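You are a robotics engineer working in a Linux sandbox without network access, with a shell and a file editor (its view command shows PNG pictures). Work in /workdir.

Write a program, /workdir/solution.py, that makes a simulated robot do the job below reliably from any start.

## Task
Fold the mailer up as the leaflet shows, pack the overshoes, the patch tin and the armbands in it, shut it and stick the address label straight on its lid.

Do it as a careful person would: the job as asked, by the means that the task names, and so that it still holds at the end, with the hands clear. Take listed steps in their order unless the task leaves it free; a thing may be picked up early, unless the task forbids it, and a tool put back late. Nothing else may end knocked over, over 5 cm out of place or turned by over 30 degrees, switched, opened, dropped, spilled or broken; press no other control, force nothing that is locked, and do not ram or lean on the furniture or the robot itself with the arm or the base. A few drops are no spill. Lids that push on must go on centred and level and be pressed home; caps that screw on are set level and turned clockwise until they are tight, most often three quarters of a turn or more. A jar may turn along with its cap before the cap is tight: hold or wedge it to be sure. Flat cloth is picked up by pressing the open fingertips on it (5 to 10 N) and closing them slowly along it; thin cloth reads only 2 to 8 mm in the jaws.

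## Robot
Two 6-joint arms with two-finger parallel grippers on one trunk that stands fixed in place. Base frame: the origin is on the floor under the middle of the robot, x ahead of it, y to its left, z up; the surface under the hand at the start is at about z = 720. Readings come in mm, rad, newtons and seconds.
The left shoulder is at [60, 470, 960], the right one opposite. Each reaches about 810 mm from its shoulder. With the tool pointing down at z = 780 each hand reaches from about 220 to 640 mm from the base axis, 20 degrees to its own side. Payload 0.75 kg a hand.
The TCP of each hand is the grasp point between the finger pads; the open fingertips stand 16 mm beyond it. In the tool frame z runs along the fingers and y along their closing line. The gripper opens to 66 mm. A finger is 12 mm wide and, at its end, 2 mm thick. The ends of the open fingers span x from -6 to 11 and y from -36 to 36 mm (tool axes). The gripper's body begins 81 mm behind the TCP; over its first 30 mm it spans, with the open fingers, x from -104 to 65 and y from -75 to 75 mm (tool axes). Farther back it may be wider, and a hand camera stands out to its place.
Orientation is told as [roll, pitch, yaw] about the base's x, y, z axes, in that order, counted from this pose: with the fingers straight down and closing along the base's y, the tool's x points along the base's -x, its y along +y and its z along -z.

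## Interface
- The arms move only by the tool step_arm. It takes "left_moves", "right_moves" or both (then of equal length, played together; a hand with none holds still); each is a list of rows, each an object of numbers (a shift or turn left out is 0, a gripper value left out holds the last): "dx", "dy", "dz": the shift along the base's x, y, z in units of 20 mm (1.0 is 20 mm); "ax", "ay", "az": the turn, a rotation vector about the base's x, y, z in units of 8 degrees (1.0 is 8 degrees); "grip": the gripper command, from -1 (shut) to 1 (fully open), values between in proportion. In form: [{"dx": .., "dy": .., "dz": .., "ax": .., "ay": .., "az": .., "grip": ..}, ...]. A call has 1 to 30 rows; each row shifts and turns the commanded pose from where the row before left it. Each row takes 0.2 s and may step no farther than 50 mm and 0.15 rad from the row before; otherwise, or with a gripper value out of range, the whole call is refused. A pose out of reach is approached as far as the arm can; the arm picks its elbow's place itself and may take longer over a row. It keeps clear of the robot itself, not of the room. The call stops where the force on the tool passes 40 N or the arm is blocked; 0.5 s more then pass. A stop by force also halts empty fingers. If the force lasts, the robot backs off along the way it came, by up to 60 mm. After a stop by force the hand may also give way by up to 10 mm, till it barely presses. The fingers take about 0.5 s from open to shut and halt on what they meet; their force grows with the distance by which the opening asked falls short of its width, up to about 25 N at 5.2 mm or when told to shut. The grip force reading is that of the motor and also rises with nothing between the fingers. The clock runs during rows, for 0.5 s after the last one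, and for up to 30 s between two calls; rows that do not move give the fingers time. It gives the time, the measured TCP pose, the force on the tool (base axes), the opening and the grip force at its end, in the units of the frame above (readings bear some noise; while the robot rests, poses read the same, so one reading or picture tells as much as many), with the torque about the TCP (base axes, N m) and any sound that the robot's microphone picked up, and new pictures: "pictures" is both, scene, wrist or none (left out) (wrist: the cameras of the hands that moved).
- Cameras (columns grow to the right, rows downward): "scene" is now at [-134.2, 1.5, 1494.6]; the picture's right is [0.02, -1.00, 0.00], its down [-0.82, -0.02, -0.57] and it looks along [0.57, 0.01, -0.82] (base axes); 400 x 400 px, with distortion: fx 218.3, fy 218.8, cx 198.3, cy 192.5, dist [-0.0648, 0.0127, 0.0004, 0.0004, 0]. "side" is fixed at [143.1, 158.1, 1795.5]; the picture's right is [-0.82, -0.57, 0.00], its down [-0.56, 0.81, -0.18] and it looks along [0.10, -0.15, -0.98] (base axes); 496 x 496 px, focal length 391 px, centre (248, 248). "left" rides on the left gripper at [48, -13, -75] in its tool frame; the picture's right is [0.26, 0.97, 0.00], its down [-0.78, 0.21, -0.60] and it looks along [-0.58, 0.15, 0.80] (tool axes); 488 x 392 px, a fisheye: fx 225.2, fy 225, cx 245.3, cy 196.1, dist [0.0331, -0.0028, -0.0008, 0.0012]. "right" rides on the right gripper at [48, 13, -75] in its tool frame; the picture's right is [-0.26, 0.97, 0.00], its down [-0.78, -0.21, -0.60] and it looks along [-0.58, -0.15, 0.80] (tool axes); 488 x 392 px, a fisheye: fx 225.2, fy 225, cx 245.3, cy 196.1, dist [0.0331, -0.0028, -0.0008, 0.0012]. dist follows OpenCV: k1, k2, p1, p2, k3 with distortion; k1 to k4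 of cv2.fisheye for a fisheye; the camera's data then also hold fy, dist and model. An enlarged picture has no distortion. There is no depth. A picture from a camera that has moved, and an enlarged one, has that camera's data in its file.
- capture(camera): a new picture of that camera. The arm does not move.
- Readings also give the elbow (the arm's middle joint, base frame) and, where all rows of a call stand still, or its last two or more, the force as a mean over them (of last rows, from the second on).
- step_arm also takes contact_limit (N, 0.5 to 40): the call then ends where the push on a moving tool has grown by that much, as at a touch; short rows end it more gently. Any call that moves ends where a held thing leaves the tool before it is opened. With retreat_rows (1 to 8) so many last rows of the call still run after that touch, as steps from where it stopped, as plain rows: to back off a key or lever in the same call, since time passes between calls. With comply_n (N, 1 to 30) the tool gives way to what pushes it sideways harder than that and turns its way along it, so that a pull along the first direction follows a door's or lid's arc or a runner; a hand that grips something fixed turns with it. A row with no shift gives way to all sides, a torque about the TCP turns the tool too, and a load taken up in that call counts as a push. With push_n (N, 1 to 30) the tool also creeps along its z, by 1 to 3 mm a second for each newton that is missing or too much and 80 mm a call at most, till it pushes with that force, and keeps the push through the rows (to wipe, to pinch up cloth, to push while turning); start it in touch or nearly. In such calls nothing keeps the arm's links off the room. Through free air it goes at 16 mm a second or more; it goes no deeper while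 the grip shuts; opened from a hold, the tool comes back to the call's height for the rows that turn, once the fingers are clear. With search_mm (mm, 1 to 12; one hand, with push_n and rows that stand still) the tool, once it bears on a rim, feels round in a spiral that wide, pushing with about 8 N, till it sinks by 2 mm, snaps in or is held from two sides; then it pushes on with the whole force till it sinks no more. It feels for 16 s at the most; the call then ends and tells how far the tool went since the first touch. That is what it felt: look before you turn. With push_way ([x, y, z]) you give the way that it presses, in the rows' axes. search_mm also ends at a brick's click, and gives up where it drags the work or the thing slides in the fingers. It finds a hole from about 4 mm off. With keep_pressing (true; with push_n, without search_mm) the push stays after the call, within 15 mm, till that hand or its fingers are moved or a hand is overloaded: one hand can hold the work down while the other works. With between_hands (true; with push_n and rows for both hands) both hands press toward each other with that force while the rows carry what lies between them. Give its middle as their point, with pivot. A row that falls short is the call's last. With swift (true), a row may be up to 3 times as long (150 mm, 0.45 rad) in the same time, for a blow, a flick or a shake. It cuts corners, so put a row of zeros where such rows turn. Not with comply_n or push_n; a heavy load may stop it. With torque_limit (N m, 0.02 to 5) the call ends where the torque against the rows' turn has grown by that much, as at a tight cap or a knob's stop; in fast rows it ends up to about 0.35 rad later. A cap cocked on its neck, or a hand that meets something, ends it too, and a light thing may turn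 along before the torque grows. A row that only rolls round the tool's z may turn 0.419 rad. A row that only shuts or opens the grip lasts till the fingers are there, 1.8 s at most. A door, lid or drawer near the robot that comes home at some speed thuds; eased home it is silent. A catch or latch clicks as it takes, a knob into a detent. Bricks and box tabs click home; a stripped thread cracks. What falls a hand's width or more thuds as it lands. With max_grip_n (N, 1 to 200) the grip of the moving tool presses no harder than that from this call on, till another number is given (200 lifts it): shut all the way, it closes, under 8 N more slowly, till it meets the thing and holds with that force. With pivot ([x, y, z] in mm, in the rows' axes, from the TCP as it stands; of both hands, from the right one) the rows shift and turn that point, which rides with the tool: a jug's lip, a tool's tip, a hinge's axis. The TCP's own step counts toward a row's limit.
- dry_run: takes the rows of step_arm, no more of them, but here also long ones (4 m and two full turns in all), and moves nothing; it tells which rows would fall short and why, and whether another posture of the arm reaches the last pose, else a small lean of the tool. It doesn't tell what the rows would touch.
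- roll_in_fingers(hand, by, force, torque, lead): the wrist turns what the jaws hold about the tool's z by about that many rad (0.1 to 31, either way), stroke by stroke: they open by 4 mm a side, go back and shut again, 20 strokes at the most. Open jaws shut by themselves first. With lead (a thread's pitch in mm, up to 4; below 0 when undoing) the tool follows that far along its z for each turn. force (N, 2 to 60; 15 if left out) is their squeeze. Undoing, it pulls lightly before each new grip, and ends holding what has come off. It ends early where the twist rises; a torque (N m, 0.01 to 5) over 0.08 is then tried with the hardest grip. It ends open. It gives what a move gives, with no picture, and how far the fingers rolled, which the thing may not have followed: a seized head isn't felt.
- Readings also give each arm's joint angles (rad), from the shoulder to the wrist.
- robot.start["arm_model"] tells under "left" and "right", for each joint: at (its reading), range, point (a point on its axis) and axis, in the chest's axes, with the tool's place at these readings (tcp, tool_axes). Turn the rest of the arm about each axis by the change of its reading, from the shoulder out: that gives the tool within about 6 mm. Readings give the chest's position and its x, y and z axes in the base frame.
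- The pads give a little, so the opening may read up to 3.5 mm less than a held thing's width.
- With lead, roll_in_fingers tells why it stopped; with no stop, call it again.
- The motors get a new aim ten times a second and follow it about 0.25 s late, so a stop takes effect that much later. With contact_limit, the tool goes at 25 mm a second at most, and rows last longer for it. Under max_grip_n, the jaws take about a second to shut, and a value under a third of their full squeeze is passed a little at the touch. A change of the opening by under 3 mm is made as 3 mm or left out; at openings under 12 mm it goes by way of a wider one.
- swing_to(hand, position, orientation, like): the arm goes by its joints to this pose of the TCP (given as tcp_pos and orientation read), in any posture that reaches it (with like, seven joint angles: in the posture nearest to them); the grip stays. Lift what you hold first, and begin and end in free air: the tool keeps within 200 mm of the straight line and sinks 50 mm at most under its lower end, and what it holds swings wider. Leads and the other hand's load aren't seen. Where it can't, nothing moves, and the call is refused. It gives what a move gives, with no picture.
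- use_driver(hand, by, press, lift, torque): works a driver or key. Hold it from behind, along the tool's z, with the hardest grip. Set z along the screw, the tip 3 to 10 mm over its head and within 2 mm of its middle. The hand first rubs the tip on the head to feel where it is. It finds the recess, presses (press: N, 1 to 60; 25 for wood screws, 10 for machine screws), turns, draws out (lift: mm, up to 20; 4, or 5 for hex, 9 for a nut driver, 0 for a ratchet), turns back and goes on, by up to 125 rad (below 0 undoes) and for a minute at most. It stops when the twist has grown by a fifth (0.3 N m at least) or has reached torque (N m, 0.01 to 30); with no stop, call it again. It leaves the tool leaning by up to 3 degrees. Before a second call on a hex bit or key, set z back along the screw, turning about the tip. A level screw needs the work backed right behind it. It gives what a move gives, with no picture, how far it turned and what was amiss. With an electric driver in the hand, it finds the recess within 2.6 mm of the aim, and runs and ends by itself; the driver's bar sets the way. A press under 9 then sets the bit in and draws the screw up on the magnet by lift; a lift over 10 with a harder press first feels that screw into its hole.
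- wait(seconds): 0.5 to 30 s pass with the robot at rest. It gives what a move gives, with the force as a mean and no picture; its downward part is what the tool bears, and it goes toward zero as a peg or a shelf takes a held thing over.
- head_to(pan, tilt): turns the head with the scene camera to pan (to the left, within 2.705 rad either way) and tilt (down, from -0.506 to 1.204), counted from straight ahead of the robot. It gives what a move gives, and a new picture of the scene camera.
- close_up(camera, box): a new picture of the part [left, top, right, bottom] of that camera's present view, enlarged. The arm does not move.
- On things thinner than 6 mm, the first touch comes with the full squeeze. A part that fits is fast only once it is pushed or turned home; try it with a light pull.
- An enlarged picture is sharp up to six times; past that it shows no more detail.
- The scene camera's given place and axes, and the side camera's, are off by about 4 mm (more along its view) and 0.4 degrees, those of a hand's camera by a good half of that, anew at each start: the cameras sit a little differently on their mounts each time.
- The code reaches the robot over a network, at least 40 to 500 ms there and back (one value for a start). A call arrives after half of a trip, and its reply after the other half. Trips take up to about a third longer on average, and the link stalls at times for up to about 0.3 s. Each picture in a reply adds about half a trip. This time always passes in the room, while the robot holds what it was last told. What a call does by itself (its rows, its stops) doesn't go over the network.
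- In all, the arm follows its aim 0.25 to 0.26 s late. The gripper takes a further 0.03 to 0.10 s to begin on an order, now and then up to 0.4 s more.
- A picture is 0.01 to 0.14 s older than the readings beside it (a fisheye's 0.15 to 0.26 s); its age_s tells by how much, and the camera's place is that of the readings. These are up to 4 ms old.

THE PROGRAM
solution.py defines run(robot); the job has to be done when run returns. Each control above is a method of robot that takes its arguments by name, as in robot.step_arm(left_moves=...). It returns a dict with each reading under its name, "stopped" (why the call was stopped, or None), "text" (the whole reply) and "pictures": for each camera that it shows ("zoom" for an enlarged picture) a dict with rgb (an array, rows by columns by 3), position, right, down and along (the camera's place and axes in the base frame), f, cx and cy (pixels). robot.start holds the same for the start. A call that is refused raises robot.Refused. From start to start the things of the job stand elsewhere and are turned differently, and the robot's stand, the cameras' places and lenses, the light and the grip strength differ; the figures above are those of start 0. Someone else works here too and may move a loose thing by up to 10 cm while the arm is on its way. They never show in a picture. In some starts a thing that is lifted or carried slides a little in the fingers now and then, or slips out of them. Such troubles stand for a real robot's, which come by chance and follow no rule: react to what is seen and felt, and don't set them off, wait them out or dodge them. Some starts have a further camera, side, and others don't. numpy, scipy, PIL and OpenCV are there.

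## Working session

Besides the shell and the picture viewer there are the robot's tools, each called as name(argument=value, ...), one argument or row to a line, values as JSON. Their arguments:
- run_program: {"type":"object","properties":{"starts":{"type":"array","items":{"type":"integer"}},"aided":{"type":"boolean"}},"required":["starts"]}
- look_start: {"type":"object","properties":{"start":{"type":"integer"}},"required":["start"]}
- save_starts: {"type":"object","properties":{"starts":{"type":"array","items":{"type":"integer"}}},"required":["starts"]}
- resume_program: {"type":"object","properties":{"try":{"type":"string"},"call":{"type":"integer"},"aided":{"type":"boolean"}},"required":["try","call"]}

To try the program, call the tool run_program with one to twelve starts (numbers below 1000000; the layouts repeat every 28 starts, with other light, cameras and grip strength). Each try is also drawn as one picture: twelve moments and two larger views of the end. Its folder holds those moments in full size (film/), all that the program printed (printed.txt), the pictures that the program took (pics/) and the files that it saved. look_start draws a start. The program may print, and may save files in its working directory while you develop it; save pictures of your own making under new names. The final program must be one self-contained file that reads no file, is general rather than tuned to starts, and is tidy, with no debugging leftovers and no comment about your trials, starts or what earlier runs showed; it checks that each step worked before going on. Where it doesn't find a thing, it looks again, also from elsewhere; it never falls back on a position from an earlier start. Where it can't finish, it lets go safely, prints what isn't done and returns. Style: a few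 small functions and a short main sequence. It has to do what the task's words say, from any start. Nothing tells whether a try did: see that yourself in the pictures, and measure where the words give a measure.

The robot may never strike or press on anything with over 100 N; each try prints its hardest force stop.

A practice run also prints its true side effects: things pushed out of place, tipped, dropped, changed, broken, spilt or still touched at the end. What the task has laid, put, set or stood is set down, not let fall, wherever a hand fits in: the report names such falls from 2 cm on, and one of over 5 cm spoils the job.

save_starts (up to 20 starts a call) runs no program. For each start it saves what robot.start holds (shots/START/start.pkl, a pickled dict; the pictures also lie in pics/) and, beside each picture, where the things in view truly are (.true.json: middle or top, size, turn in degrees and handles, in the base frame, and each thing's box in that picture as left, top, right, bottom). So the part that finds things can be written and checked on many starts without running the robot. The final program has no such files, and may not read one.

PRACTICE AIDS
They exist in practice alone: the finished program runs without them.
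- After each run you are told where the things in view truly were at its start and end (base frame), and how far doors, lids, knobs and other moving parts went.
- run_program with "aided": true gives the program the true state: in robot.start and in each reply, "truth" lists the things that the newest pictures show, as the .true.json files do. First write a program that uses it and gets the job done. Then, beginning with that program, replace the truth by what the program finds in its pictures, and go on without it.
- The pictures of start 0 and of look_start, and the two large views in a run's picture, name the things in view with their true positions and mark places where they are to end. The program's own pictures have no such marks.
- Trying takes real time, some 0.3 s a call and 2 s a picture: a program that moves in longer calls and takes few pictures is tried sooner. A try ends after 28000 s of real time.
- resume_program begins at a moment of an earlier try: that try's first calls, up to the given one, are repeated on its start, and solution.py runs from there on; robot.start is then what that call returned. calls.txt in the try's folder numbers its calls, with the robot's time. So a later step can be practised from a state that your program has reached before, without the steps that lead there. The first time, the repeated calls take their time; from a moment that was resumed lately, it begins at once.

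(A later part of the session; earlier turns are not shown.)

```bash
cd /workdir; cat src/a_kin.py; cat src/f_fold.py
```

```text
import cv2
import numpy as np
from scipy.ndimage import map_coordinates
from scipy.optimize import least_squares
from scipy.spatial.transform import Rotation

# ---------------------------------------------------------------- kinematics

SIDE = {"right": 1, "left": -1}
DOWN = np.diag([-1.0, 1.0, -1.0])                       # tool axes with the fingers straight down
FLANGE = np.array([[0, 0, 1], [0, 1, 0], [-1, 0, 0.0]])  # tool axes in the last link's axes
TIP = np.array([3.8, 0.0, 16.0])                        # middle of the fingers' ends, from the TCP
HAND = 199.7                                            # wrist to TCP
LIMITS = np.array([[-3.0, -1.75, 0.7, -2.93, 0.2, -2.93], [3.0, 1.18, 3.05, 2.93, 2.14, 2.93]])
FRICTION = np.radians([0.18, 1.08, 0.56, 0.25, 0.25, 0.2])  # how far each joint trails its command
STIFFNESS = 1000.0 * np.array([130, 280, 440, 120, 150, 30])   # of the joints, N mm per rad
TABLE = 720.0


class Trouble(Exception):
    """A step could not be done."""


class Slipped(Trouble):
    """A move ended because something left the fingers."""


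def vec(*a):
    return np.array(a, float)


def unit(v):
    return v / (np.linalg.norm(v, axis=-1, keepdims=True) + 1e-12)


def rot_x(a):
    c, s = np.cos(a), np.sin(a)
    return np.array([[1, 0, 0], [0, c, -s], [0, s, c]])


def rot_y(a):
    c, s = np.cos(a), np.sin(a)
    return np.array([[c, 0, s], [0, 1, 0], [-s, 0, c]])


def rot_z(a):
    c, s = np.cos(a), np.sin(a)
    return np.array([[c, -s, 0], [s, c, 0], [0, 0, 1]])


def turn(w):
    return cv2.Rodrigues(np.asarray(w, float))[0]


def turn_of(R):
    return Rotation.from_matrix(R).as_rotvec()


def tool(toward=0.0, lean=0.0, yaw=None):
    """Tool axes: fingers down, turned by yaw, then leant so that they point toward an azimuth (degrees)."""
    a = np.radians(toward)
    return turn(np.radians(lean) * vec(np.sin(a), -np.cos(a), 0)) @ rot_z(a if yaw is None else np.radians(yaw)) @ DOWN


def chain(hand, q):
    """TCP, tool axes, and the points and axes of the joints."""
    s = SIDE[hand]
    shoulder = vec(60, -470 * s, 960)
    waist = rot_z(s * q[0])
    elbow = shoulder + waist @ rot_y(q[1]) @ vec(60, 0, 300)
    fore = waist @ rot_y(q[1] + q[2] - np.pi / 2)
    wrist = elbow + 300 * fore[:, 0]
    rolled = fore @ rot_x(s * q[3])
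    last = rolled @ rot_y(q[4]) @ rot_x(s * q[5])
    points = np.array([shoulder, shoulder, elbow, wrist, wrist, wrist])
    axes = np.array([s * waist[:, 2], waist[:, 1], waist[:, 1], s * fore[:, 0], rolled[:, 1], s * last[:, 0]])
    return wrist + HAND * last[:, 0], last @ FLANGE, points, axes


def joints_for(hand, tcp, R, near=None):
    """Joint angles for a TCP pose, with the wrist as in 'near' or else bent forward; None if the arm is too short."""
    s = SIDE[hand]
    last = R @ FLANGE.T
    w = tcp - HAND * last[:, 0] - vec(60, -470 * s, 960)
    a, r, upper, bend = np.arctan2(w[1], w[0]), np.hypot(w[0], w[1]), np.hypot(60, 300), np.arctan2(60, 300)
    d = np.hypot(r, w[2])
    if d > upper + 299:
        return None
    q2 = np.pi / 2 - np.arctan2(w[2], r) - np.arccos((upper**2 + d * d - 300**2) / (2 * upper * d)) - bend
    q3 = np.pi - np.arccos((upper**2 + 300**2 - d * d) / (2 * upper * 300)) + bend
    M = (rot_z(a) @ rot_y(q2 + q3 - np.pi / 2)).T @ last
    both = [vec(s * a, q2, q3, s * np.arctan2(g * M[1, 0], -g * M[2, 0]), g * np.arccos(np.clip(M[0, 0], -1, 1)),
                s * np.arctan2(g * M[0, 1], g * M[0, 2])) for g in (1, -1)]
    return both[0] if near is None else min(both, key=lambda q: np.abs(q - near)[3:].sum())


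# ---------------------------------------------------------------- the front and back wall and their ears

FLAT = rim(CUT, 8.0)[0][:, :2]
NARROW = FLAT[np.abs(FLAT[:, 1]) < 120]


def lay_straight(rig):
    """Turn the flat blank to face the robot, with room for a finger beside its left wing."""
    fingers = [(-185, 165), (-185, 195)]
    goal = best_place(rig, vec(302, 0, -90), (0, 16), np.vstack([FLAT, fingers]))
    for _ in range(4):
        if rig.blank[0] > 286 and np.all(np.abs(rig.blank - goal) < [18, 15, 5]):
            return
        drag(rig, goal, {hand: firm_point(rig, hand) for hand in SIDE}, FLAT)
        look(rig)
    raise Trouble("the flat mailer cannot be slid into place")


def on_wing(rig, back, fold, depth=25):
    """Pose of the left fingertips round the lid's left wing."""
    p, R = on_panel("right wing", {"back": back, "right wing": fold}, 82.3 + depth, 178)
    return spot(rig, "left", p, R @ rot_z(np.radians(np.interp(back, *WING_SWIVEL))) @ tool(90, 90, 180))


WING_SWIVEL = ((0, 10, 55), (0, 0, 31))


def raise_back_wall(rig):
    """Pry the lid's left wing up, take it in the jaws and raise the back wall by it."""
    def under(u, z):
        return spot(rig, "left", (u, 178, z), (90, 50, 180), 1)

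    rig.grip(left=60)
    rig.swing(left=spot(rig, "left", (145, 180, 70), (90, 12, 0), -1))
    hold(rig, "right", 30, 180, (70, 33, 70), 14)
    look(rig)
    pry(rig, "left wing", 180, 44)
    rig.move(left=spot(rig, "left", (155, 170, 130), (90, 25, 0), -1))
    rig.swing(left=under(165, 90))
    rig.move(left=[under(152, 15), under(148, 4)])
    rig.work(left=under(104, 3))
    lift(rig, "right")
    rig.angles["left wing"] = 35
    hold(rig, "right", 20, -2, (0, 8, -90))
    look(rig)
    rig.work(step=5, jaws={"left": 14}, left=on_wing(rig, 0, 44))
    pinch(rig, "left", "wing")
    rig.move(step=10, free=False, left=[on_wing(rig, b, 44 - 0.8 * b) for b in range(10, 81, 10)])
    rig.call("wait", seconds=6)
    rep(rig,'up','left')
    rig.move(step=10, free=False, left=[on_wing(rig, 68, -10), on_wing(rig, 55, 0)])
    rig.angles.update({"back": 55, "left wing": 0})
    leave(rig, "right", 20, 80)
    look(rig)


def retake_wing(rig):
    """Take the left wing from the side when the back wall is already half up."""
    def at(depth):
        return on_wing(rig, rig.angle("back"), rig.angle("left wing"), depth)

    rig.grip(left=36)
    approach(rig, lambda: {"left": shifted(at(110), vec(0, 0, 30))})
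    rig.move(step=12, left=[at(80), at(25)])
    pinch(rig, "left", "wing")
    rig.work(left=on_wing(rig, 55, 0))


def crease_back_wall(rig):
    """Draw the mailer away from the robot's deck by its wing, and bend the back wall so far over that it will stand upright."""
    rig.blank = best_place(rig, vec(385, 0, -90), (0, 0), NARROW)
    rig.move(step=8, free=False, left=on_wing(rig, 55, 0))
    rep(rig,'carried','left')
    for a, force in ((70, 1), (85, 3), (100, 4), (115, 3), (130, 3), (140, 4)):
        rig.move(step=6, free=False, left=[pressing(on_wing(rig, b, min(0, (110 - b) / 3)), force) for b in (a - 7, a)])
        rep(rig,a,'left')
    last, force = on_wing(rig, 151, -14), 6
    for _ in range(5):
        rig.move(step=4, free=False, left=pressing(last, force))
        rig.call("wait", seconds=1.5)
        force = np.clip(force + 0.7 * rig.miss("left")[2], 0, 14)
        rep(rig,(rig.miss("left"),force),'left')
    rig.move(step=10, free=False, left=[on_wing(rig, a, min(0, (110 - a) / 3)) for a in (135, 120, 105, 90)])
    rep(rig,'back','left')
    rig.grip(left=25)
    rig.angles["back"] = 88
    rig.move(left=on_wing(rig, 90, 0, 85))
    leave(rig, "left", 0, 30)
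    look(rig, "back", "left wing")


def stand_back_wall(rig):
    if rig.angle("back") < 40:
        lay_straight(rig)
        raise_back_wall(rig)
    else:
        retake_wing(rig)
    crease_back_wall(rig)
    need(rig, "back", 68)


def hold_base(rig):
    """Press the base down with the right hand, out of the way of the left and of the front wall."""
    hold(rig, "right", 32, -20, (80, 32, 175), 14)
    look(rig)


def lift_front_wall(rig):
    """Pry the left front ear up, take it in the jaws and lift the front wall by it."""
    def at(u, v, z, lean):
        return spot(rig, "left", (u, v, z), (90, lean, 0), -1)

    def ear(front, depth=13):
        p, R = on_panel("right front ear", {"front": front, "right front ear": 54}, 90 + depth, -99)
        return spot(rig, "left", p, R @ rot_z(np.radians(-0.6 * front)) @ tool(90, 90, 0))

    rig.grip(left=60)
    rig.swing(left=at(147, -80, 80, 12))
    hold(rig, "right", 20, -80, (90, 25, 0), 14)
    look(rig)
    pry(rig, "left front ear", -80, 48)
    rig.move(left=at(152, -88, 14, 40))
    rig.move(left=at(146, -90, 5, 40))
    rig.work(left=at(106, -99, 4, 38))
    lift(rig, "right")
    hold_base(rig)
    rig.work(step=5, jaws={"left": 14}, left=ear(0))
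    pinch(rig, "left", "ear")
    rep(rig,'pinched','left')
    rig.move(step=6, free=False, left=[pressing(ear(a), -4) for a in (12, 24, 36, 48)])
    rig.call("wait", seconds=4)
    rep(rig,'lifted','left')
    rig.move(free=False, left=ear(30))
    rig.grip(left=25)
    rig.angles.update({"front": 22, "left front ear": 25})
    rig.move(left=ear(35, 80))
    look(rig, "front", "left front ear")


def raise_front_wall(rig):
    """Get a finger under the lifted front wall and push it upright."""
    def edge(d, z, opening=None):
        return spot(rig, "left", (44, -54 - d, z), (70, 16, -90), -1, opening)

    rig.grip(left=60)
    rig.swing(left=edge(70, 90))
    rig.move(left=[edge(70, 35), edge(70, 7)])
    rig.work(step=5, left=[edge(57, 8), edge(44, 24), edge(30, 37)])
    rig.work(step=5, jaws={"left": 40}, left=[edge(14, 45, 53), edge(0, 48, 46), edge(-14, 47, 40)])
    rig.call("wait", seconds=3)
    rep(rig,'up','left',-1)
    rig.move(left=[edge(20, 50), edge(50, 50), edge(50, 90)])
    rig.angles["front"] = 52
    leave(rig, "right", 20, 80)
    look(rig, "front")


def stand_front_wall(rig):
    if rig.angle("front") < 10:
        lift_front_wall(rig)
        need(rig, "front", 10)
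    else:
        hold_base(rig)
    raise_front_wall(rig)
    need(rig, "front", 30)


# the fingertips' way round an ear: the wall's and the ear's angle, their place on the ear, and their aim
EAR_WAYS = {
    "back": ((84, -45, 44, 38, (104, 34, 95)), (85, 0, 44, 38, (80, 30, 82)), (86, 35, 43, 34, (75, 29, 88)), (85, 70, 42, 30, (70, 37, 79)),
             (80, 105, 41, 28, (69, 48, 62)), (72, 135, 40, 28, (67, 56, 63)), (67, 158, 40, 28, (67, 59, 60))),
    "front": tuple((88, angle, 41, height, (100, 9, 180)) for angle, height in (
        (-30, 38), (0, 34), (35, 30), (70, 28), (105, 28), (135, 28), (152, 28)))}


def on_ear(rig, hand, wall, tilt, angle, radius, height, aim):
    """Pose of the fingertips on the outer face of an ear."""
    name, v = f"right {wall} ear", (54 + height) * (1 if wall == "back" else -1)
    return spot(rig, hand, on_panel(name, {wall: tilt, name: angle}, 90 + radius, v, -6)[0], aim)


def fold_ear(rig, hand, wall):
    """Swing an ear round its crease and keep it there for a while."""
    way = [on_ear(rig, hand, wall, *w) for w in EAR_WAYS[wall]]
    over = [on_ear(rig, hand, wall, tilt, angle, 58, 66, aim) for tilt, angle, _, _, aim in EAR_WAYS[wall][2::-1]]
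    rig.grip(**{hand: 0})
    rig.swing(**{hand: shifted(over[0], vec(0, 0, 50))})
    rig.move(step=15, **{hand: over + way[:1]})
    rig.work(step=8, **{hand: way[1:]})
    rig.call("wait", seconds=5)
    rep(rig,wall+' ear',hand)
    rig.move(step=12, **{hand: way[-2:1:-1] + [shifted(over[0], vec(0, 0, 50))]})
    rig.angles[f"{hand} {wall} ear"] = 90
    look(rig, f"{hand} {wall} ear")
    need(rig, f"{hand} {wall} ear", 60)


def fold_back_ear(rig, hand):
    """Fold a back ear in while the other hand presses the base down and keeps the lid from tipping forward."""
    other = OTHER[hand]
    points, aim = ((60, -52, 140), (32, -40, 55), (25, -27, 20), (25, -15, 12), (25, -15, 5)), (90, 25, -90)
    rig.grip(**{other: 0})
    approach(rig, lambda: {other: spot(rig, other, points[0], aim)})
    way = [spot(rig, other, point, aim) for point in points]
    rig.move(step=12, **{other: way[1:4]})
    rig.move(step=6, free=False, **{other: pressing(way[4], 12)})
    look(rig)
    fold_ear(rig, hand, "back")
    leave(rig, hand, 20, 30)
    rig.move(step=10, **{other: way[3]})
    rig.move(**{other: way[2::-1]})
    leave(rig, other)


def on_front(rig, hand, v=-52.5, z=4.0, opening=3.0):
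    """Pose of a hand that straddles the front wall, by the place of its inner fingertip."""
    return spot(rig, hand, (36, v, z), (90, 14, -90), 1, opening)


def take_front_wall(rig, hand):
    """Straddle the front wall and shut the jaws, so that they stand it upright and hold the mailer by it."""
    rig.grip(**{hand: 66})
    approach(rig, lambda: {hand: on_front(rig, hand, -40, 110, 66)})
    rig.move(**{hand: [on_front(rig, hand, -40, 60, 66), on_front(rig, hand, -42, 12, 66)]})
    rig.work(step=5, **{hand: pressing(on_front(rig, hand, -44, 4, 66), 4)})
    rig.work(step=3, jaws={hand: 12}, **{hand: pressing(on_front(rig, hand, -49, 4, 12), 4)})
    pinch(rig, hand, "front wall")
    rig.work(step=5, **{hand: pressing(on_front(rig, hand), 10)})
    rig.angles["front"] = 90
    rep(rig,'taken',hand)


def carry(rig, hand, grasp, place, newtons):
    """Slide the mailer to a place with a hand that holds it, unless it is about there, and press it down."""
    if np.any(np.abs(place - rig.blank) > [12, 12, 5]):
        rig.work(**{hand: pressing(grasp(rig, hand), 1)})
        rig.blank = place
        rig.work(**{hand: [pressing(grasp(rig, hand), n) for n in (1, newtons)]})
    look(rig)


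def free_front_wall(rig, hand):
    """Ease a hand's push, open it and draw it out upward."""
    rig.work(**{hand: rig.arms[hand].pose()})
    rig.grip(**{hand: 66})
    lift(rig, hand, 100)
    leave(rig, hand)
```

```bash
cd /workdir; cat src/g_sides.py src/h_pack.py
```

```text
# ---------------------------------------------------------------- the side walls

TRAY = vec(390, 15, -90)    # where the folded mailer is packed and shut


def right_back_wall(rig, hand):
    """Push the back wall upright by a wing."""
    def at(angle, u):
        return spot(rig, hand, on_panel("back", {"back": angle}, u, 172, -7)[0], (104, 38, 95))

    rig.grip(**{hand: 0})
    rig.swing(**{hand: shifted(at(58, 175), vec(0, 0, 30))})
    rig.work(step=12, **{hand: [at(58, 108), at(75, 108), at(95, 108)]})
    rep(rig,'upright',hand)
    rig.move(step=12, **{hand: [at(78, 115), shifted(at(70, 175), vec(0, 0, 30))]})
    rig.angles["back"] = 86
    leave(rig, hand)
    look(rig)


def leaning(lean, yaw=180):
    """Aim of a hand that works on a side from outside, with its jaws across the wall."""
    return tool(0, 9, 0) @ DOWN @ tool(90, lean, yaw)


def tipped(rig, pose, degrees):
    """A pose turned with the mailer as its front is raised."""
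    at, B = place_of(*rig.blank)
    edge, R = at + 55 * B[:, 1], turn(-np.radians(degrees) * B[:, 0])
    return edge + R @ (pose[0] - edge), R @ pose[1]


def raise_side(rig, hand):
    """Tip the mailer to get a finger under a side, and stand its outer wall up."""
    inward = place_of(*rig.blank)[1][:, 0] * -SIDE[hand]
    holder, held = OTHER[hand], rig.arms[OTHER[hand]].goal

    def at(u, v, z, lean, push=0, yaw=0):
        return pushing(spot(rig, hand, (u, v, z), leaning(lean, yaw), -1, 60), push * inward)

    rig.grip(**{hand: 60})
    rig.swing(**{hand: at(240, -22, 130, 38)})
    rig.work(**{holder: [tipped(rig, held, angle) for angle in (0, 9, 18, 27)]})
    rep(rig,'tipped',holder)
    rig.move(step=10, **{hand: [at(240, -22, 45, 38), at(226, -22, 20, 38)]})
    rig.work(step=5, **{hand: at(206, -22, 18, 38, 1)})
    rep(rig,'under',hand,-1)
    rig.work(step=5, **{hand: [at(202, -20, 19, 37, 2), at(198, -17, 22, 35, 2), at(194, -14, 25, 32, 2), at(190, -10, 28, 30, 2)],
                        holder: [tipped(rig, held, 17), tipped(rig, held, 8), held[:2], held]})
    rep(rig,'bent',hand,-1)
    rig.work(step=5, **{hand: [at(u, -5, z, lean, 3, yaw) for u, z, lean, yaw in (
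        (172, 28, 28, 0), (160, 42, 26, -5), (146, 60, 26, -12), (123, 76, 26, -20), (98, 84, 24, -25), (82, 85, 22, -30), (73, 83, 22, -30))]})
    rig.call("wait", seconds=3)
    rep(rig,'stood',hand,-1)
    rig.move(step=12, **{hand: [at(125, -5, 90, 22, 0, -25), at(190, -5, 135, 15)]})
    rig.angles.update({f"{hand} outer": 50, f"{hand} top": 20})
    leave(rig, hand)
    look(rig, f"{hand} outer", f"{hand} top")
    need(rig, f"{hand} outer", 30)


def on_side(rig, hand, outer, roll, radius, off, lean, opening):
    """Pose with the inner fingertip at the underside of a side's inner wall."""
    top = min(roll, 85)
    angles = {"right outer": outer, "right top": top, "right inner": roll - top}
    return spot(rig, hand, on_panel("right inner", angles, 163.2 + radius, -8, -off)[0], leaning(lean), -1, opening)


def roll_side(rig, hand):
    """Stand an outer wall up, roll the inner wall over the ears, and pinch the two until the tabs click."""
    def go(opening, *way, step=8):
        rig.work(step=step, jaws={hand: opening}, **{hand: [on_side(rig, hand, *w) for w in way]})
        rep(rig,str(way[-1][:2]),hand,-1)

    start = on_side(rig, hand, 45, 22, 36, 26, 15, 66)
    rig.grip(**{hand: 66})
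    rig.swing(**{hand: shifted(start, vec(0, 0, 70))})
    rig.move(**{hand: start})
    go(66, (60, 45, 36, 3, 15, 66), (75, 60, 38, 3, 15, 66))
    go(66, (90, 75, 40, 2, 12, 66))
    go(66, (92, 100, 41, 2, 10, 66))
    go(66, (92, 120, 42, 2, 6, 66))
    go(46, (92, 138, 43, 2, 3, 46), step=4)

    def at(u, z, opening, lean=0, force=0):
        return pressing(spot(rig, hand, (u, -8, z), leaning(lean), -1, opening), force)

    clicks = rig.clicks + 2
    for u, z, opening in ((58, 16, 38), (68, 14, 26), (77, 14, 17), (85, 14, 9)):
        rig.work(step=3, jaws={hand: opening}, **{hand: at(u, z, opening, 0, 2 * (opening < 20))})
        rep(rig,opening,hand,-1)
    for lean in (7, 9, 11):
        if rig.clicks >= clicks:
            break
        rig.grip(**{hand: 16})
        rig.work(step=3, **{hand: at(81.5, 16, 16, lean)})
        rig.grip(**{hand: 0})
        rig.work(step=3, **{hand: at(85, 16, 9, -7, 5)})
        rep(rig,'rolled',hand,-1)
    rig.work(step=5, jaws={hand: 30}, **{hand: at(74.5, 18, 30)})
    rig.move(step=10, **{hand: at(74.5, 110, 30)})
    leave(rig, hand)
    note('clicks', rig.clicks, clicks)
    if rig.clicks < clicks - 1:
        rig.angles.update({f"{hand} {name}": 48 for name in ("outer", "top", "inner")})
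        raise Trouble(f"the {hand} side has not clicked in")
    rig.angles.update({f"{hand} {name}": 90 for name in ("outer", "top", "inner", "front ear", "back ear")}, back=90)
    look(rig)


def place_for_side(rig, hand):
    """Where the mailer leaves room to fold a side; the right hand has to get past the label feeder."""
    if hand == "left":
        return best_place(rig, vec(385, 0, -90), (0, 0), NARROW)
    outline = np.vstack([np.maximum(NARROW, [-130, -200]), [(330, -60), (330, -10), (280, -35)]])
    return best_place(rig, vec(385, 0, -90), (-48, 0), outline, 18)


def fold_side(rig, hand):
    """Fold a front ear in and roll the side over both ears, while the other hand holds the front wall upright."""
    holder = OTHER[hand]
    take_front_wall(rig, holder)
    carry(rig, holder, on_front, place_for_side(rig, hand), 10)
    if rig.angle(f"{hand} front ear") < 60:
        fold_ear(rig, hand, "front")
    if rig.angle(f"{hand} outer") < 30:
        raise_side(rig, hand)
    if rig.angle("left inner") < 80:
        right_back_wall(rig, hand)
    if rig.angle(f"{hand} inner") < 80:
        roll_side(rig, hand)
    if is_tray(rig):
        carry(rig, holder, on_front, TRAY, 1)
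    free_front_wall(rig, holder)
# ---------------------------------------------------------------- the goods

# length and width of each thing, and its place in the mailer: how far to the left, and the height of what it lies on
GOODS = {"overshoes": (85, 48, -24, 3), "patch tin": (48, 48, -28, 20), "armbands": (60, 36, 33, 3)}


def over_good(place, azimuth, z):
    """Pose of a hand whose jaws close across an azimuth, leant as the standing lid asks for."""
    return vec(*place[:2], z), tool(azimuth, 11, azimuth + 180)


def best_azimuth(rig, name, place):
    """The way round a thing that leaves the left hand and its wrist most room."""
    at, B = place_of(*rig.blank)
    tall = [(DECK[0] - 100, 0, 0, 200, 1400), rig.obstacles["leaflet"], (*(at + 55 * B[:, 1])[:2], rig.blank[2], 272, 30)]
    outline = vec((-140, 24), (-140, -24), (-45, 76), (-45, -76), (0, 76), (0, -76), (45, 24), (45, -24))

    def worth(azimuth):
        p, R = over_good(place, azimuth, BOARD + 4)
        q = joints_for("left", p - R @ TIP, R)
        if q is None:
            return -999
        return min(40, 150 * np.minimum(q - LIMITS[0], LIMITS[1] - q).min(), room(rig, (*place[:2], azimuth), outline, tall)) - 3 * q[5]
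    return max(place[2] + np.arange(0, 360, 30 if name == "patch tin" else 180), key=worth)


def holds(rig, name):
    return "left" in rig.taken and abs(rig.arms["left"].gap + 1.5 - GOODS[name][1]) < 4


def in_mailer(rig, place):
    return room(rig, place, vec((0, 0)), [(*rig.blank, 170, 105)]) < -10


def pick(rig, name, place):
    """Take a thing by its sides with the left hand."""
    floor = BOARD if room(rig, place, vec((0, 0)), [rig.obstacles["board"]]) < 5 else TABLE
    azimuth = best_azimuth(rig, name, place)
    rig.grip(left=66)
    rig.swing(left=over_good(place, azimuth, floor + 110))
    for _ in range(3):
        rig.move(left=over_good(place, azimuth, floor + 50))
        before, place = place, good_at_hand(rig, name, floor + 8)
        twist = 0 if name == "patch tin" else (place[2] - azimuth + 90) % 180 - 90
        azimuth += twist
        if np.linalg.norm(place[:2] - before[:2]) > 40 or abs(twist) > 30:
            raise Trouble(f"the {name} has been moved")
        if np.linalg.norm(place[:2] - before[:2]) < 10 and abs(twist) < 12:
            break
    rig.move(left=over_good(place, azimuth, floor + 28))
    rig.settle("left", within=2)
    rig.move(step=8, left=over_good(place, azimuth, floor + 4))
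    rig.grip(left=0)
    note('grasp', azimuth, rig.miss('left'), rig.arms['left'].gap)
    rig.taken["left"] = rig.arms["left"].goal
    if not holds(rig, name):
        rig.taken.clear()
        raise Trouble(f"the {name} is not held well")
    rig.move(step=10, left=over_good(place, azimuth, floor + 110))


def lay(rig, name):
    """Lay the thing that the left hand holds in its place in the mailer."""
    _, width, left, floor = GOODS[name]

    def inside(u, v, z):
        return spot(rig, "left", (u, v, z), (0, 11, 180))

    approach(rig, lambda: {"left": inside(260, -30, 125)})
    rig.move(step=15, left=[inside(150, -30, 110), inside(left, -20, 95), inside(left, 0, 75)])
    rig.settle("left", within=2)
    if not holds(rig, name):
        raise Slipped(f"the {name} is not in the hand")
    tip = rig.arms["left"].pose()[0]
    slid = (good_at_hand(rig, name, tip[2] + 4)[:2] - tip[:2]) @ place_of(*rig.blank)[1][:2, 1]
    v = 2 - np.clip(slid, -20, 12)
    rig.move(step=10, left=[inside(left, v, 72), inside(left, v, floor + 16)])
    rig.work(step=4, left=pressing(inside(left, v, floor + 4), 3))
    rep(rig,('laid',slid),'left')
    rig.work(left=rig.arms["left"].pose())
    rig.grip(left=width + 8)
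    rig.taken.clear()
    rig.move(step=12, left=[inside(left, v - 4, floor + 25), inside(left, -5, 75)])
    place = good_at_hand(rig, name, TABLE + floor + 8)
    note('lies', place_of(*rig.blank)[1][:2,:2].T @ (place[:2]-rig.blank[:2]), (place[2]-rig.blank[2])%180)
    rig.move(step=12, left=[inside(left, -20, 95), inside(150, -30, 110), inside(260, -30, 125)])
    if not in_mailer(rig, place):
        raise Trouble(f"the {name} is not in the mailer")


def pack(rig, name):
    """Put a thing into the mailer, from wherever it is now."""
    if not holds(rig, name):
        rig.taken.clear()
        rig.swing(**REST)
        fetch_tray(rig)
        place = find_good(rig, name)
        if in_mailer(rig, place):
            return
        pick(rig, name, place)
    lay(rig, name)
```

```bash
cd /workdir; cat src/i_lid.py src/j_label.py
```

```text
# ---------------------------------------------------------------- flap, wings and lid

def on_side_wall(rig, hand, back=0.0):
    return backed(spot(rig, hand, (89.5, -20, 51), (0, 45, 0)), back)


def take_side_wall(rig, hand):
    """Hold the mailer by a side wall, with the hand leant away from the lid, and in its place."""
    rig.grip(**{hand: 36})
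    approach(rig, lambda: {hand: shifted(on_side_wall(rig, hand, 70), vec(0, 0, 30))})
    rig.move(step=12, **{hand: [on_side_wall(rig, hand, 55), on_side_wall(rig, hand)]})
    pinch(rig, hand, "side wall", 8.5)
    rig.work(**{hand: pressing(on_side_wall(rig, hand), 4)})
    rep(rig,'side taken',hand)
    carry(rig, hand, on_side_wall, TRAY if strayed(rig) else rig.blank, 4)


def free_side_wall(rig, hand):
    rig.work(**{hand: rig.arms[hand].pose()})
    rig.grip(**{hand: 36})
    leave(rig, hand, 70, 20)


def strayed(rig):
    return np.any(np.abs(rig.blank - TRAY) > [25, 40, 12])


def fetch_tray(rig):
    """Bring the open mailer back to its place if it has been moved."""
    look(rig)
    if strayed(rig):
        hand = "left" if rig.blank[1] > TRAY[1] else "right"
        take_side_wall(rig, hand)
        free_side_wall(rig, hand)
        rig.swing(**REST)


def crease_flap(rig, hand):
    """Take the tuck flap from the side and bend it far over."""
    def at(angle, u=60):
        p, R = on_panel("flap", {"back": 90, "lid": rig.angle("lid"), "flap": angle}, u, 221.5 + 35)
        return spot(rig, hand, p, R @ rot_z(np.radians(np.interp(angle, (0, 90), (15, 5)))) @ tool(90, 90, 180))

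    rig.grip(**{hand: 44})
    rig.swing(**{hand: at(rig.angle("flap"), 170)})
    rig.move(step=12, **{hand: at(rig.angle("flap"))})
    pinch(rig, hand, "flap")
    rep(rig,'flap taken',hand)
    rig.work(**{hand: [at(angle) for angle in np.linspace(rig.angle("flap"), 120, 7)[1:]]})
    rig.call("wait", seconds=6)
    rep(rig,'flap bent',hand)
    rig.work(**{hand: [at(angle) for angle in (100, 85, 72)]})
    rig.grip(**{hand: 24})
    rig.move(step=15, **{hand: at(72, 190)})
    rig.angles["flap"] = 70
    leave(rig, hand)
    look(rig, "flap")
    need(rig, "flap", 55)


def fold_wing(rig, hand):
    """Swing a wing round its crease and keep it there for a while."""
    def at(angle, radius=43, up=0):
        p = on_panel("right wing", {"back": 90, "lid": rig.angle("lid"), "right wing": angle}, 82.3 + radius, 170 + up, -6)[0]
        return spot(rig, hand, p, (np.interp(angle, (0, 160), (88, 68)), 56, np.interp(angle, (0, 160), (75, 58))))

    rig.grip(**{hand: 0})
    rig.swing(**{hand: at(-18, 105, 30)})
    rig.move(step=15, **{hand: at(-30, 48)})
    rig.work(**{hand: [at(angle) for angle in (0, 35, 70, 105, 135, 160)]})
    rig.call("wait", seconds=5)
    rep(rig,'wing',hand)
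    rig.move(step=12, **{hand: [at(135), at(105), at(65), at(25, 100, 30)]})
    rig.angles[f"{hand} wing"] = 90
    leave(rig, hand)
    look(rig, f"{hand} wing")
    need(rig, f"{hand} wing", 70)


def fold_lid_side(rig, hand):
    """Fold a wing in, and the flap if it still stands out, while the other hand holds the mailer."""
    take_side_wall(rig, OTHER[hand])
    if rig.angle("flap") < 55:
        crease_flap(rig, hand)
    fold_wing(rig, hand)
    free_side_wall(rig, OTHER[hand])


def astride(rig, lid, flap, tilt, opening, above=0.0):
    """Pose of the right hand with one fingertip on the lid and one on the flap, so that the two stand at these angles."""
    def way(degrees):
        return vec(0, np.sin(np.radians(degrees)), -np.cos(np.radians(degrees)))

    ridge = on_panel("lid", {"back": 90, "lid": lid}, 0, 221.5)[0] - 2.8 * way(lid + flap / 2 - 90)
    rear, front = np.tan(np.radians([lid - tilt, lid + flap - 180 - tilt]))
    depth = opening / (rear - front)
    return spot(rig, "right", ridge + (depth - above) * way(tilt) + depth * (rear + front) / 2 * way(tilt + 90), (0, tilt, -90))


def on_lid(rig, lid):
    """Pose of the open right hand with its rear fingertip on the lid."""
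    return spot(rig, "right", on_panel("lid", {"back": 90, "lid": lid}, 0, 188, -1.5)[0], (0, 10, -90), 1, 66)


def tuck_flap(rig):
    """Bring the lid down with its flap bent inward, until the flap is behind the front wall."""
    lids, tilts = (0, 10, 25, 40, 52, 61, 68), (0, 2, 7, 14, 21, 26, 30)
    start = np.clip(rig.angle("lid"), 0, 55) * (rig.angle("lid") > 10)

    def at(lid, flap, opening, above=0):
        return astride(rig, lid, flap, np.interp(lid, lids, tilts), opening, above)

    rig.grip(right=52)
    approach(rig, lambda: {"right": at(start, 90, 52, 60)})
    rig.move(right=shifted(at(start, 100, 40, 15), vec(4, 0, 0)))
    rig.work(step=5, right=shifted(at(start, 108, 40), vec(4, 0, 0)))
    for lid in lids:
        if lid > start:
            rig.work(step=5, jaws={"right": 38}, right=pushing(at(lid, 112, 38), 3 * rig.arms["right"].goal[1][:, 2]))
            rep(rig,lid,'right',1)
    rig.work(step=5, jaws={"right": 66}, right=pressing(on_lid(rig, 73), 3))
    rep(rig,'opened','right',1)


def lid_angle(rig):
    """How far the lid is shut, from how high its far edge stands at the front and at the back in a view from the side."""
    def patch_at(u, v, heights):
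        return cv2.remap(patches, np.float32([project(pic, at + np.array([(u, v, z) for z in heights]) @ B.T)]), None, cv2.INTER_NEAREST)[0]

    rig.grip(right=66)
    approach(rig, lambda: {"right": spot(rig, "right", (175, 0, 75), (90, 25, 90))})
    pic, (at, B) = hand_look(rig, "right"), place_of(*rig.blank)
    leave(rig, "right", 20, 30)
    patches = np.float32(cv2.connectedComponents(cv2.morphologyEx(np.uint8(tealness(smooth(pic)) > 0.07), cv2.MORPH_CLOSE, disc(2)))[1])
    heights, mailer = np.arange(40, 190, 0.5), patch_at(94, 0, [30])[0]
    tops = [heights[patch_at(-82, v, heights) == mailer].max(initial=0) for v in (-40, -5, 35)]
    note('lid tops', np.array(tops)); WRIST.append(('lid', pic, rig.blank, tops, 0))
    if mailer == 0 or min(tops) < 50:
        raise Trouble("the hand does not see the lid")
    return 90 - np.degrees(np.arctan(max((tops[0] - tops[2]) / 75, (tops[1] - tops[2]) / 40 - 0.1)))


def shut_lid(rig):
    """Tuck the flap in and press the lid home."""
    if rig.angle("lid") < 70:
        fetch_tray(rig)
        tuck_flap(rig)
    else:
        rig.grip(right=66)
        approach(rig, lambda: {"right": shifted(on_lid(rig, 73), vec(0, 0, 70))})
        rig.move(right=on_lid(rig, 70))
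    rig.angles.update({"lid": 90, "flap": 90, "left wing": 90, "right wing": 90})
    rig.work(step=5, right=[pressing(on_lid(rig, lid), newtons) for lid, newtons in ((80, 4), (90, 5), (90, 12))])
    rig.call("wait", seconds=10)
    rep(rig,'pressed','right',1)
    lift(rig, "right", 80)
    rep(rig,'free','right',1)
    leave(rig, "right")
    rig.angles["lid"] = lid_angle(rig)
    need(rig, "lid", 85)


def keep_shut(rig):
    """Press the lid home again if it has come up."""
    rig.angles["lid"] = lid_angle(rig)
    if rig.angle("lid") < 85:
        shut_lid(rig)
# ---------------------------------------------------------------- the label

LID_TOP = 65.0
PINCH = vec(21, -32, 0)     # where the label is held, from its middle
SAG = vec(-1.7, 2.5, -2)    # by how much a label that sags from its corner seems shifted and turned
LABEL_SPOT = (20, 1)        # where the leaflet shows it on the lid


def take_label(rig):
    """Pinch the corner that overhangs the feeder, from the side, and peel the label off."""
    def pose(u, v, z, lean=47):
        at, B = place_of(*place, FEEDER_TOP)
        return at + B @ (PINCH + [u, v, z]), tool(place[2] + 180, lean, place[2] + 90)

    def still_there():
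        at = vec(*place[:2], FEEDER_TOP)
        now = label_in(scene_zoom(rig, at, 90), grid(at, (70, 70), 2, FEEDER_TOP), place[2] + np.arange(-15, 16, 3))
        return now if now is not None and np.abs(now - place).max() < 10 else None

    rig.swing(**REST)
    look(rig)
    for _ in range(3):
        place = find_label(rig)
        rig.grip(right=20)
        rig.swing(right=pose(45, 0, 80))
        rig.move(step=10, right=[pose(30, 0, 30), pose(30, 0, 0)])
        rig.settle("right")
        now = still_there()
        if now is not None:
            place = now
            break
        rig.move(right=pose(45, 0, 80))
        rig.swing(right=REST["right"])
    else:
        raise Trouble("the label does not keep still")
    rig.move(step=4, right=[pose(24, 0, 0), pose(0, 0, -2)])
    rig.grip(right=0)
    label_truth(rig,('pinched', place_of(*place)[1].T @ (rig.arms['right'].pose()[0] - vec(*place[:2], FEEDER_TOP))))
    taken = rig.arms["right"].goal
    rig.work(step=4, right=[pose(0, -2, 12), pose(0, -4, 40, 55), pose(0, -4, 90, 70)])
    label_truth(rig,'peeled')
    rig.move(step=15, right=spot(rig, "right", (LABEL_SPOT[0] + 16, PINCH[1], LID_TOP + 90), (90, 72, 0)))
    if still_there() is not None:
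        raise Trouble("the label has stayed on the feeder")
    rig.taken["right"] = taken


def label_offset(rig, height, droop):
    """How far the label is from its place on the lid, in mm and degrees."""
    at, B = place_of(*rig.blank)
    middle = at + B @ vec(*LABEL_SPOT, LID_TOP + height)
    pic = scene_zoom(rig, at + [0, 0, LID_TOP], 130)
    place = label_in(pic, grid(middle, (80, 80), 2, middle[2]), rig.blank[2] + np.arange(-60, 61, 3), droop)
    if place is None:
        raise Trouble("the label does not show at the lid")
    off = vec(*(place[:2] - middle[:2]) @ B[:2, :2], place[2] - rig.blank[2])
    note('label off', off); WRIST.append(('label', pic, place, rig.blank, off))
    return off


def lay_label(rig):
    """Lay the label on the lid, its left edge first, and keep it there with the left hand while the right lets go."""
    def pose(reach, z, lean):
        u, v, _ = vec(*LABEL_SPOT, 0) + shift + rot_z(np.radians(twist)) @ vec(reach - 30, PINCH[1], 0)
        return spot(rig, "right", (u, v, LID_TOP + z), (90 + twist, lean, twist))

    shift, twist = np.zeros(3), 0.0
    approach(rig, lambda: {"right": pose(46, 90, 72)})
    for _ in range(4):
        rig.move(step=10, right=pose(46, 42, 72))
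        rig.settle("right")
        off = label_offset(rig, 30, 24) - SAG
        label_truth(rig,'over')
        shift, twist = rot_z(np.radians(-off[2])) @ (shift - [*off[:2], 0]), twist - off[2]
        if abs(off[2]) < 1.5:
            break
    rig.work(step=3, right=[pose(46, 20, 72), pose(48, 12, 69), pose(49, 7, 62)])
    rig.grip(left=0)
    rig.swing(left=on_label(rig, -18, -10, 70))
    press(rig, 6, left=on_label(rig, -18, -10))
    p, R = pose(49, 7, 62)
    free = p + 6 * R[:, 1] * np.sign(R[2, 1]), R
    rig.work(step=2, jaws={"right": 12}, right=free)
    rig.taken.clear()
    rig.work(step=4, right=backed(free, 50))
    label_truth(rig,'free')
    leave(rig, "right", 30, 30)
    lift(rig, "left", 20)


def on_label(rig, u, v, z=0):
    return spot(rig, "left", (-LABEL_SPOT[0] - u, LABEL_SPOT[1] + v, LID_TOP + z), (90, 15, 0))


def rub_label(rig):
    """Press the label on, spot by spot."""
    for u in (-19, 0, 19):
        rig.move(left=on_label(rig, -70, -20, 70))
        look(rig)
        off = label_offset(rig, 0, 0)
        label_truth(rig,'row')
        for v in (28, 9, -10, -29):
            press(rig, 6, left=on_label(rig, u + off[0], v + off[1]))
            lift(rig, "left", 22)
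    leave(rig, "left", 0, 40)
    look(rig)
    label_truth(rig,'done')


def check_label(rig):
    look(rig)
    off = label_offset(rig, 0, 0)
    if np.any(np.abs(off) > [10, 10, 4]):
        raise Trouble(f"the label is {np.hypot(*off[:2]):.0f} mm and {abs(off[2]):.0f} degrees off its place")
```

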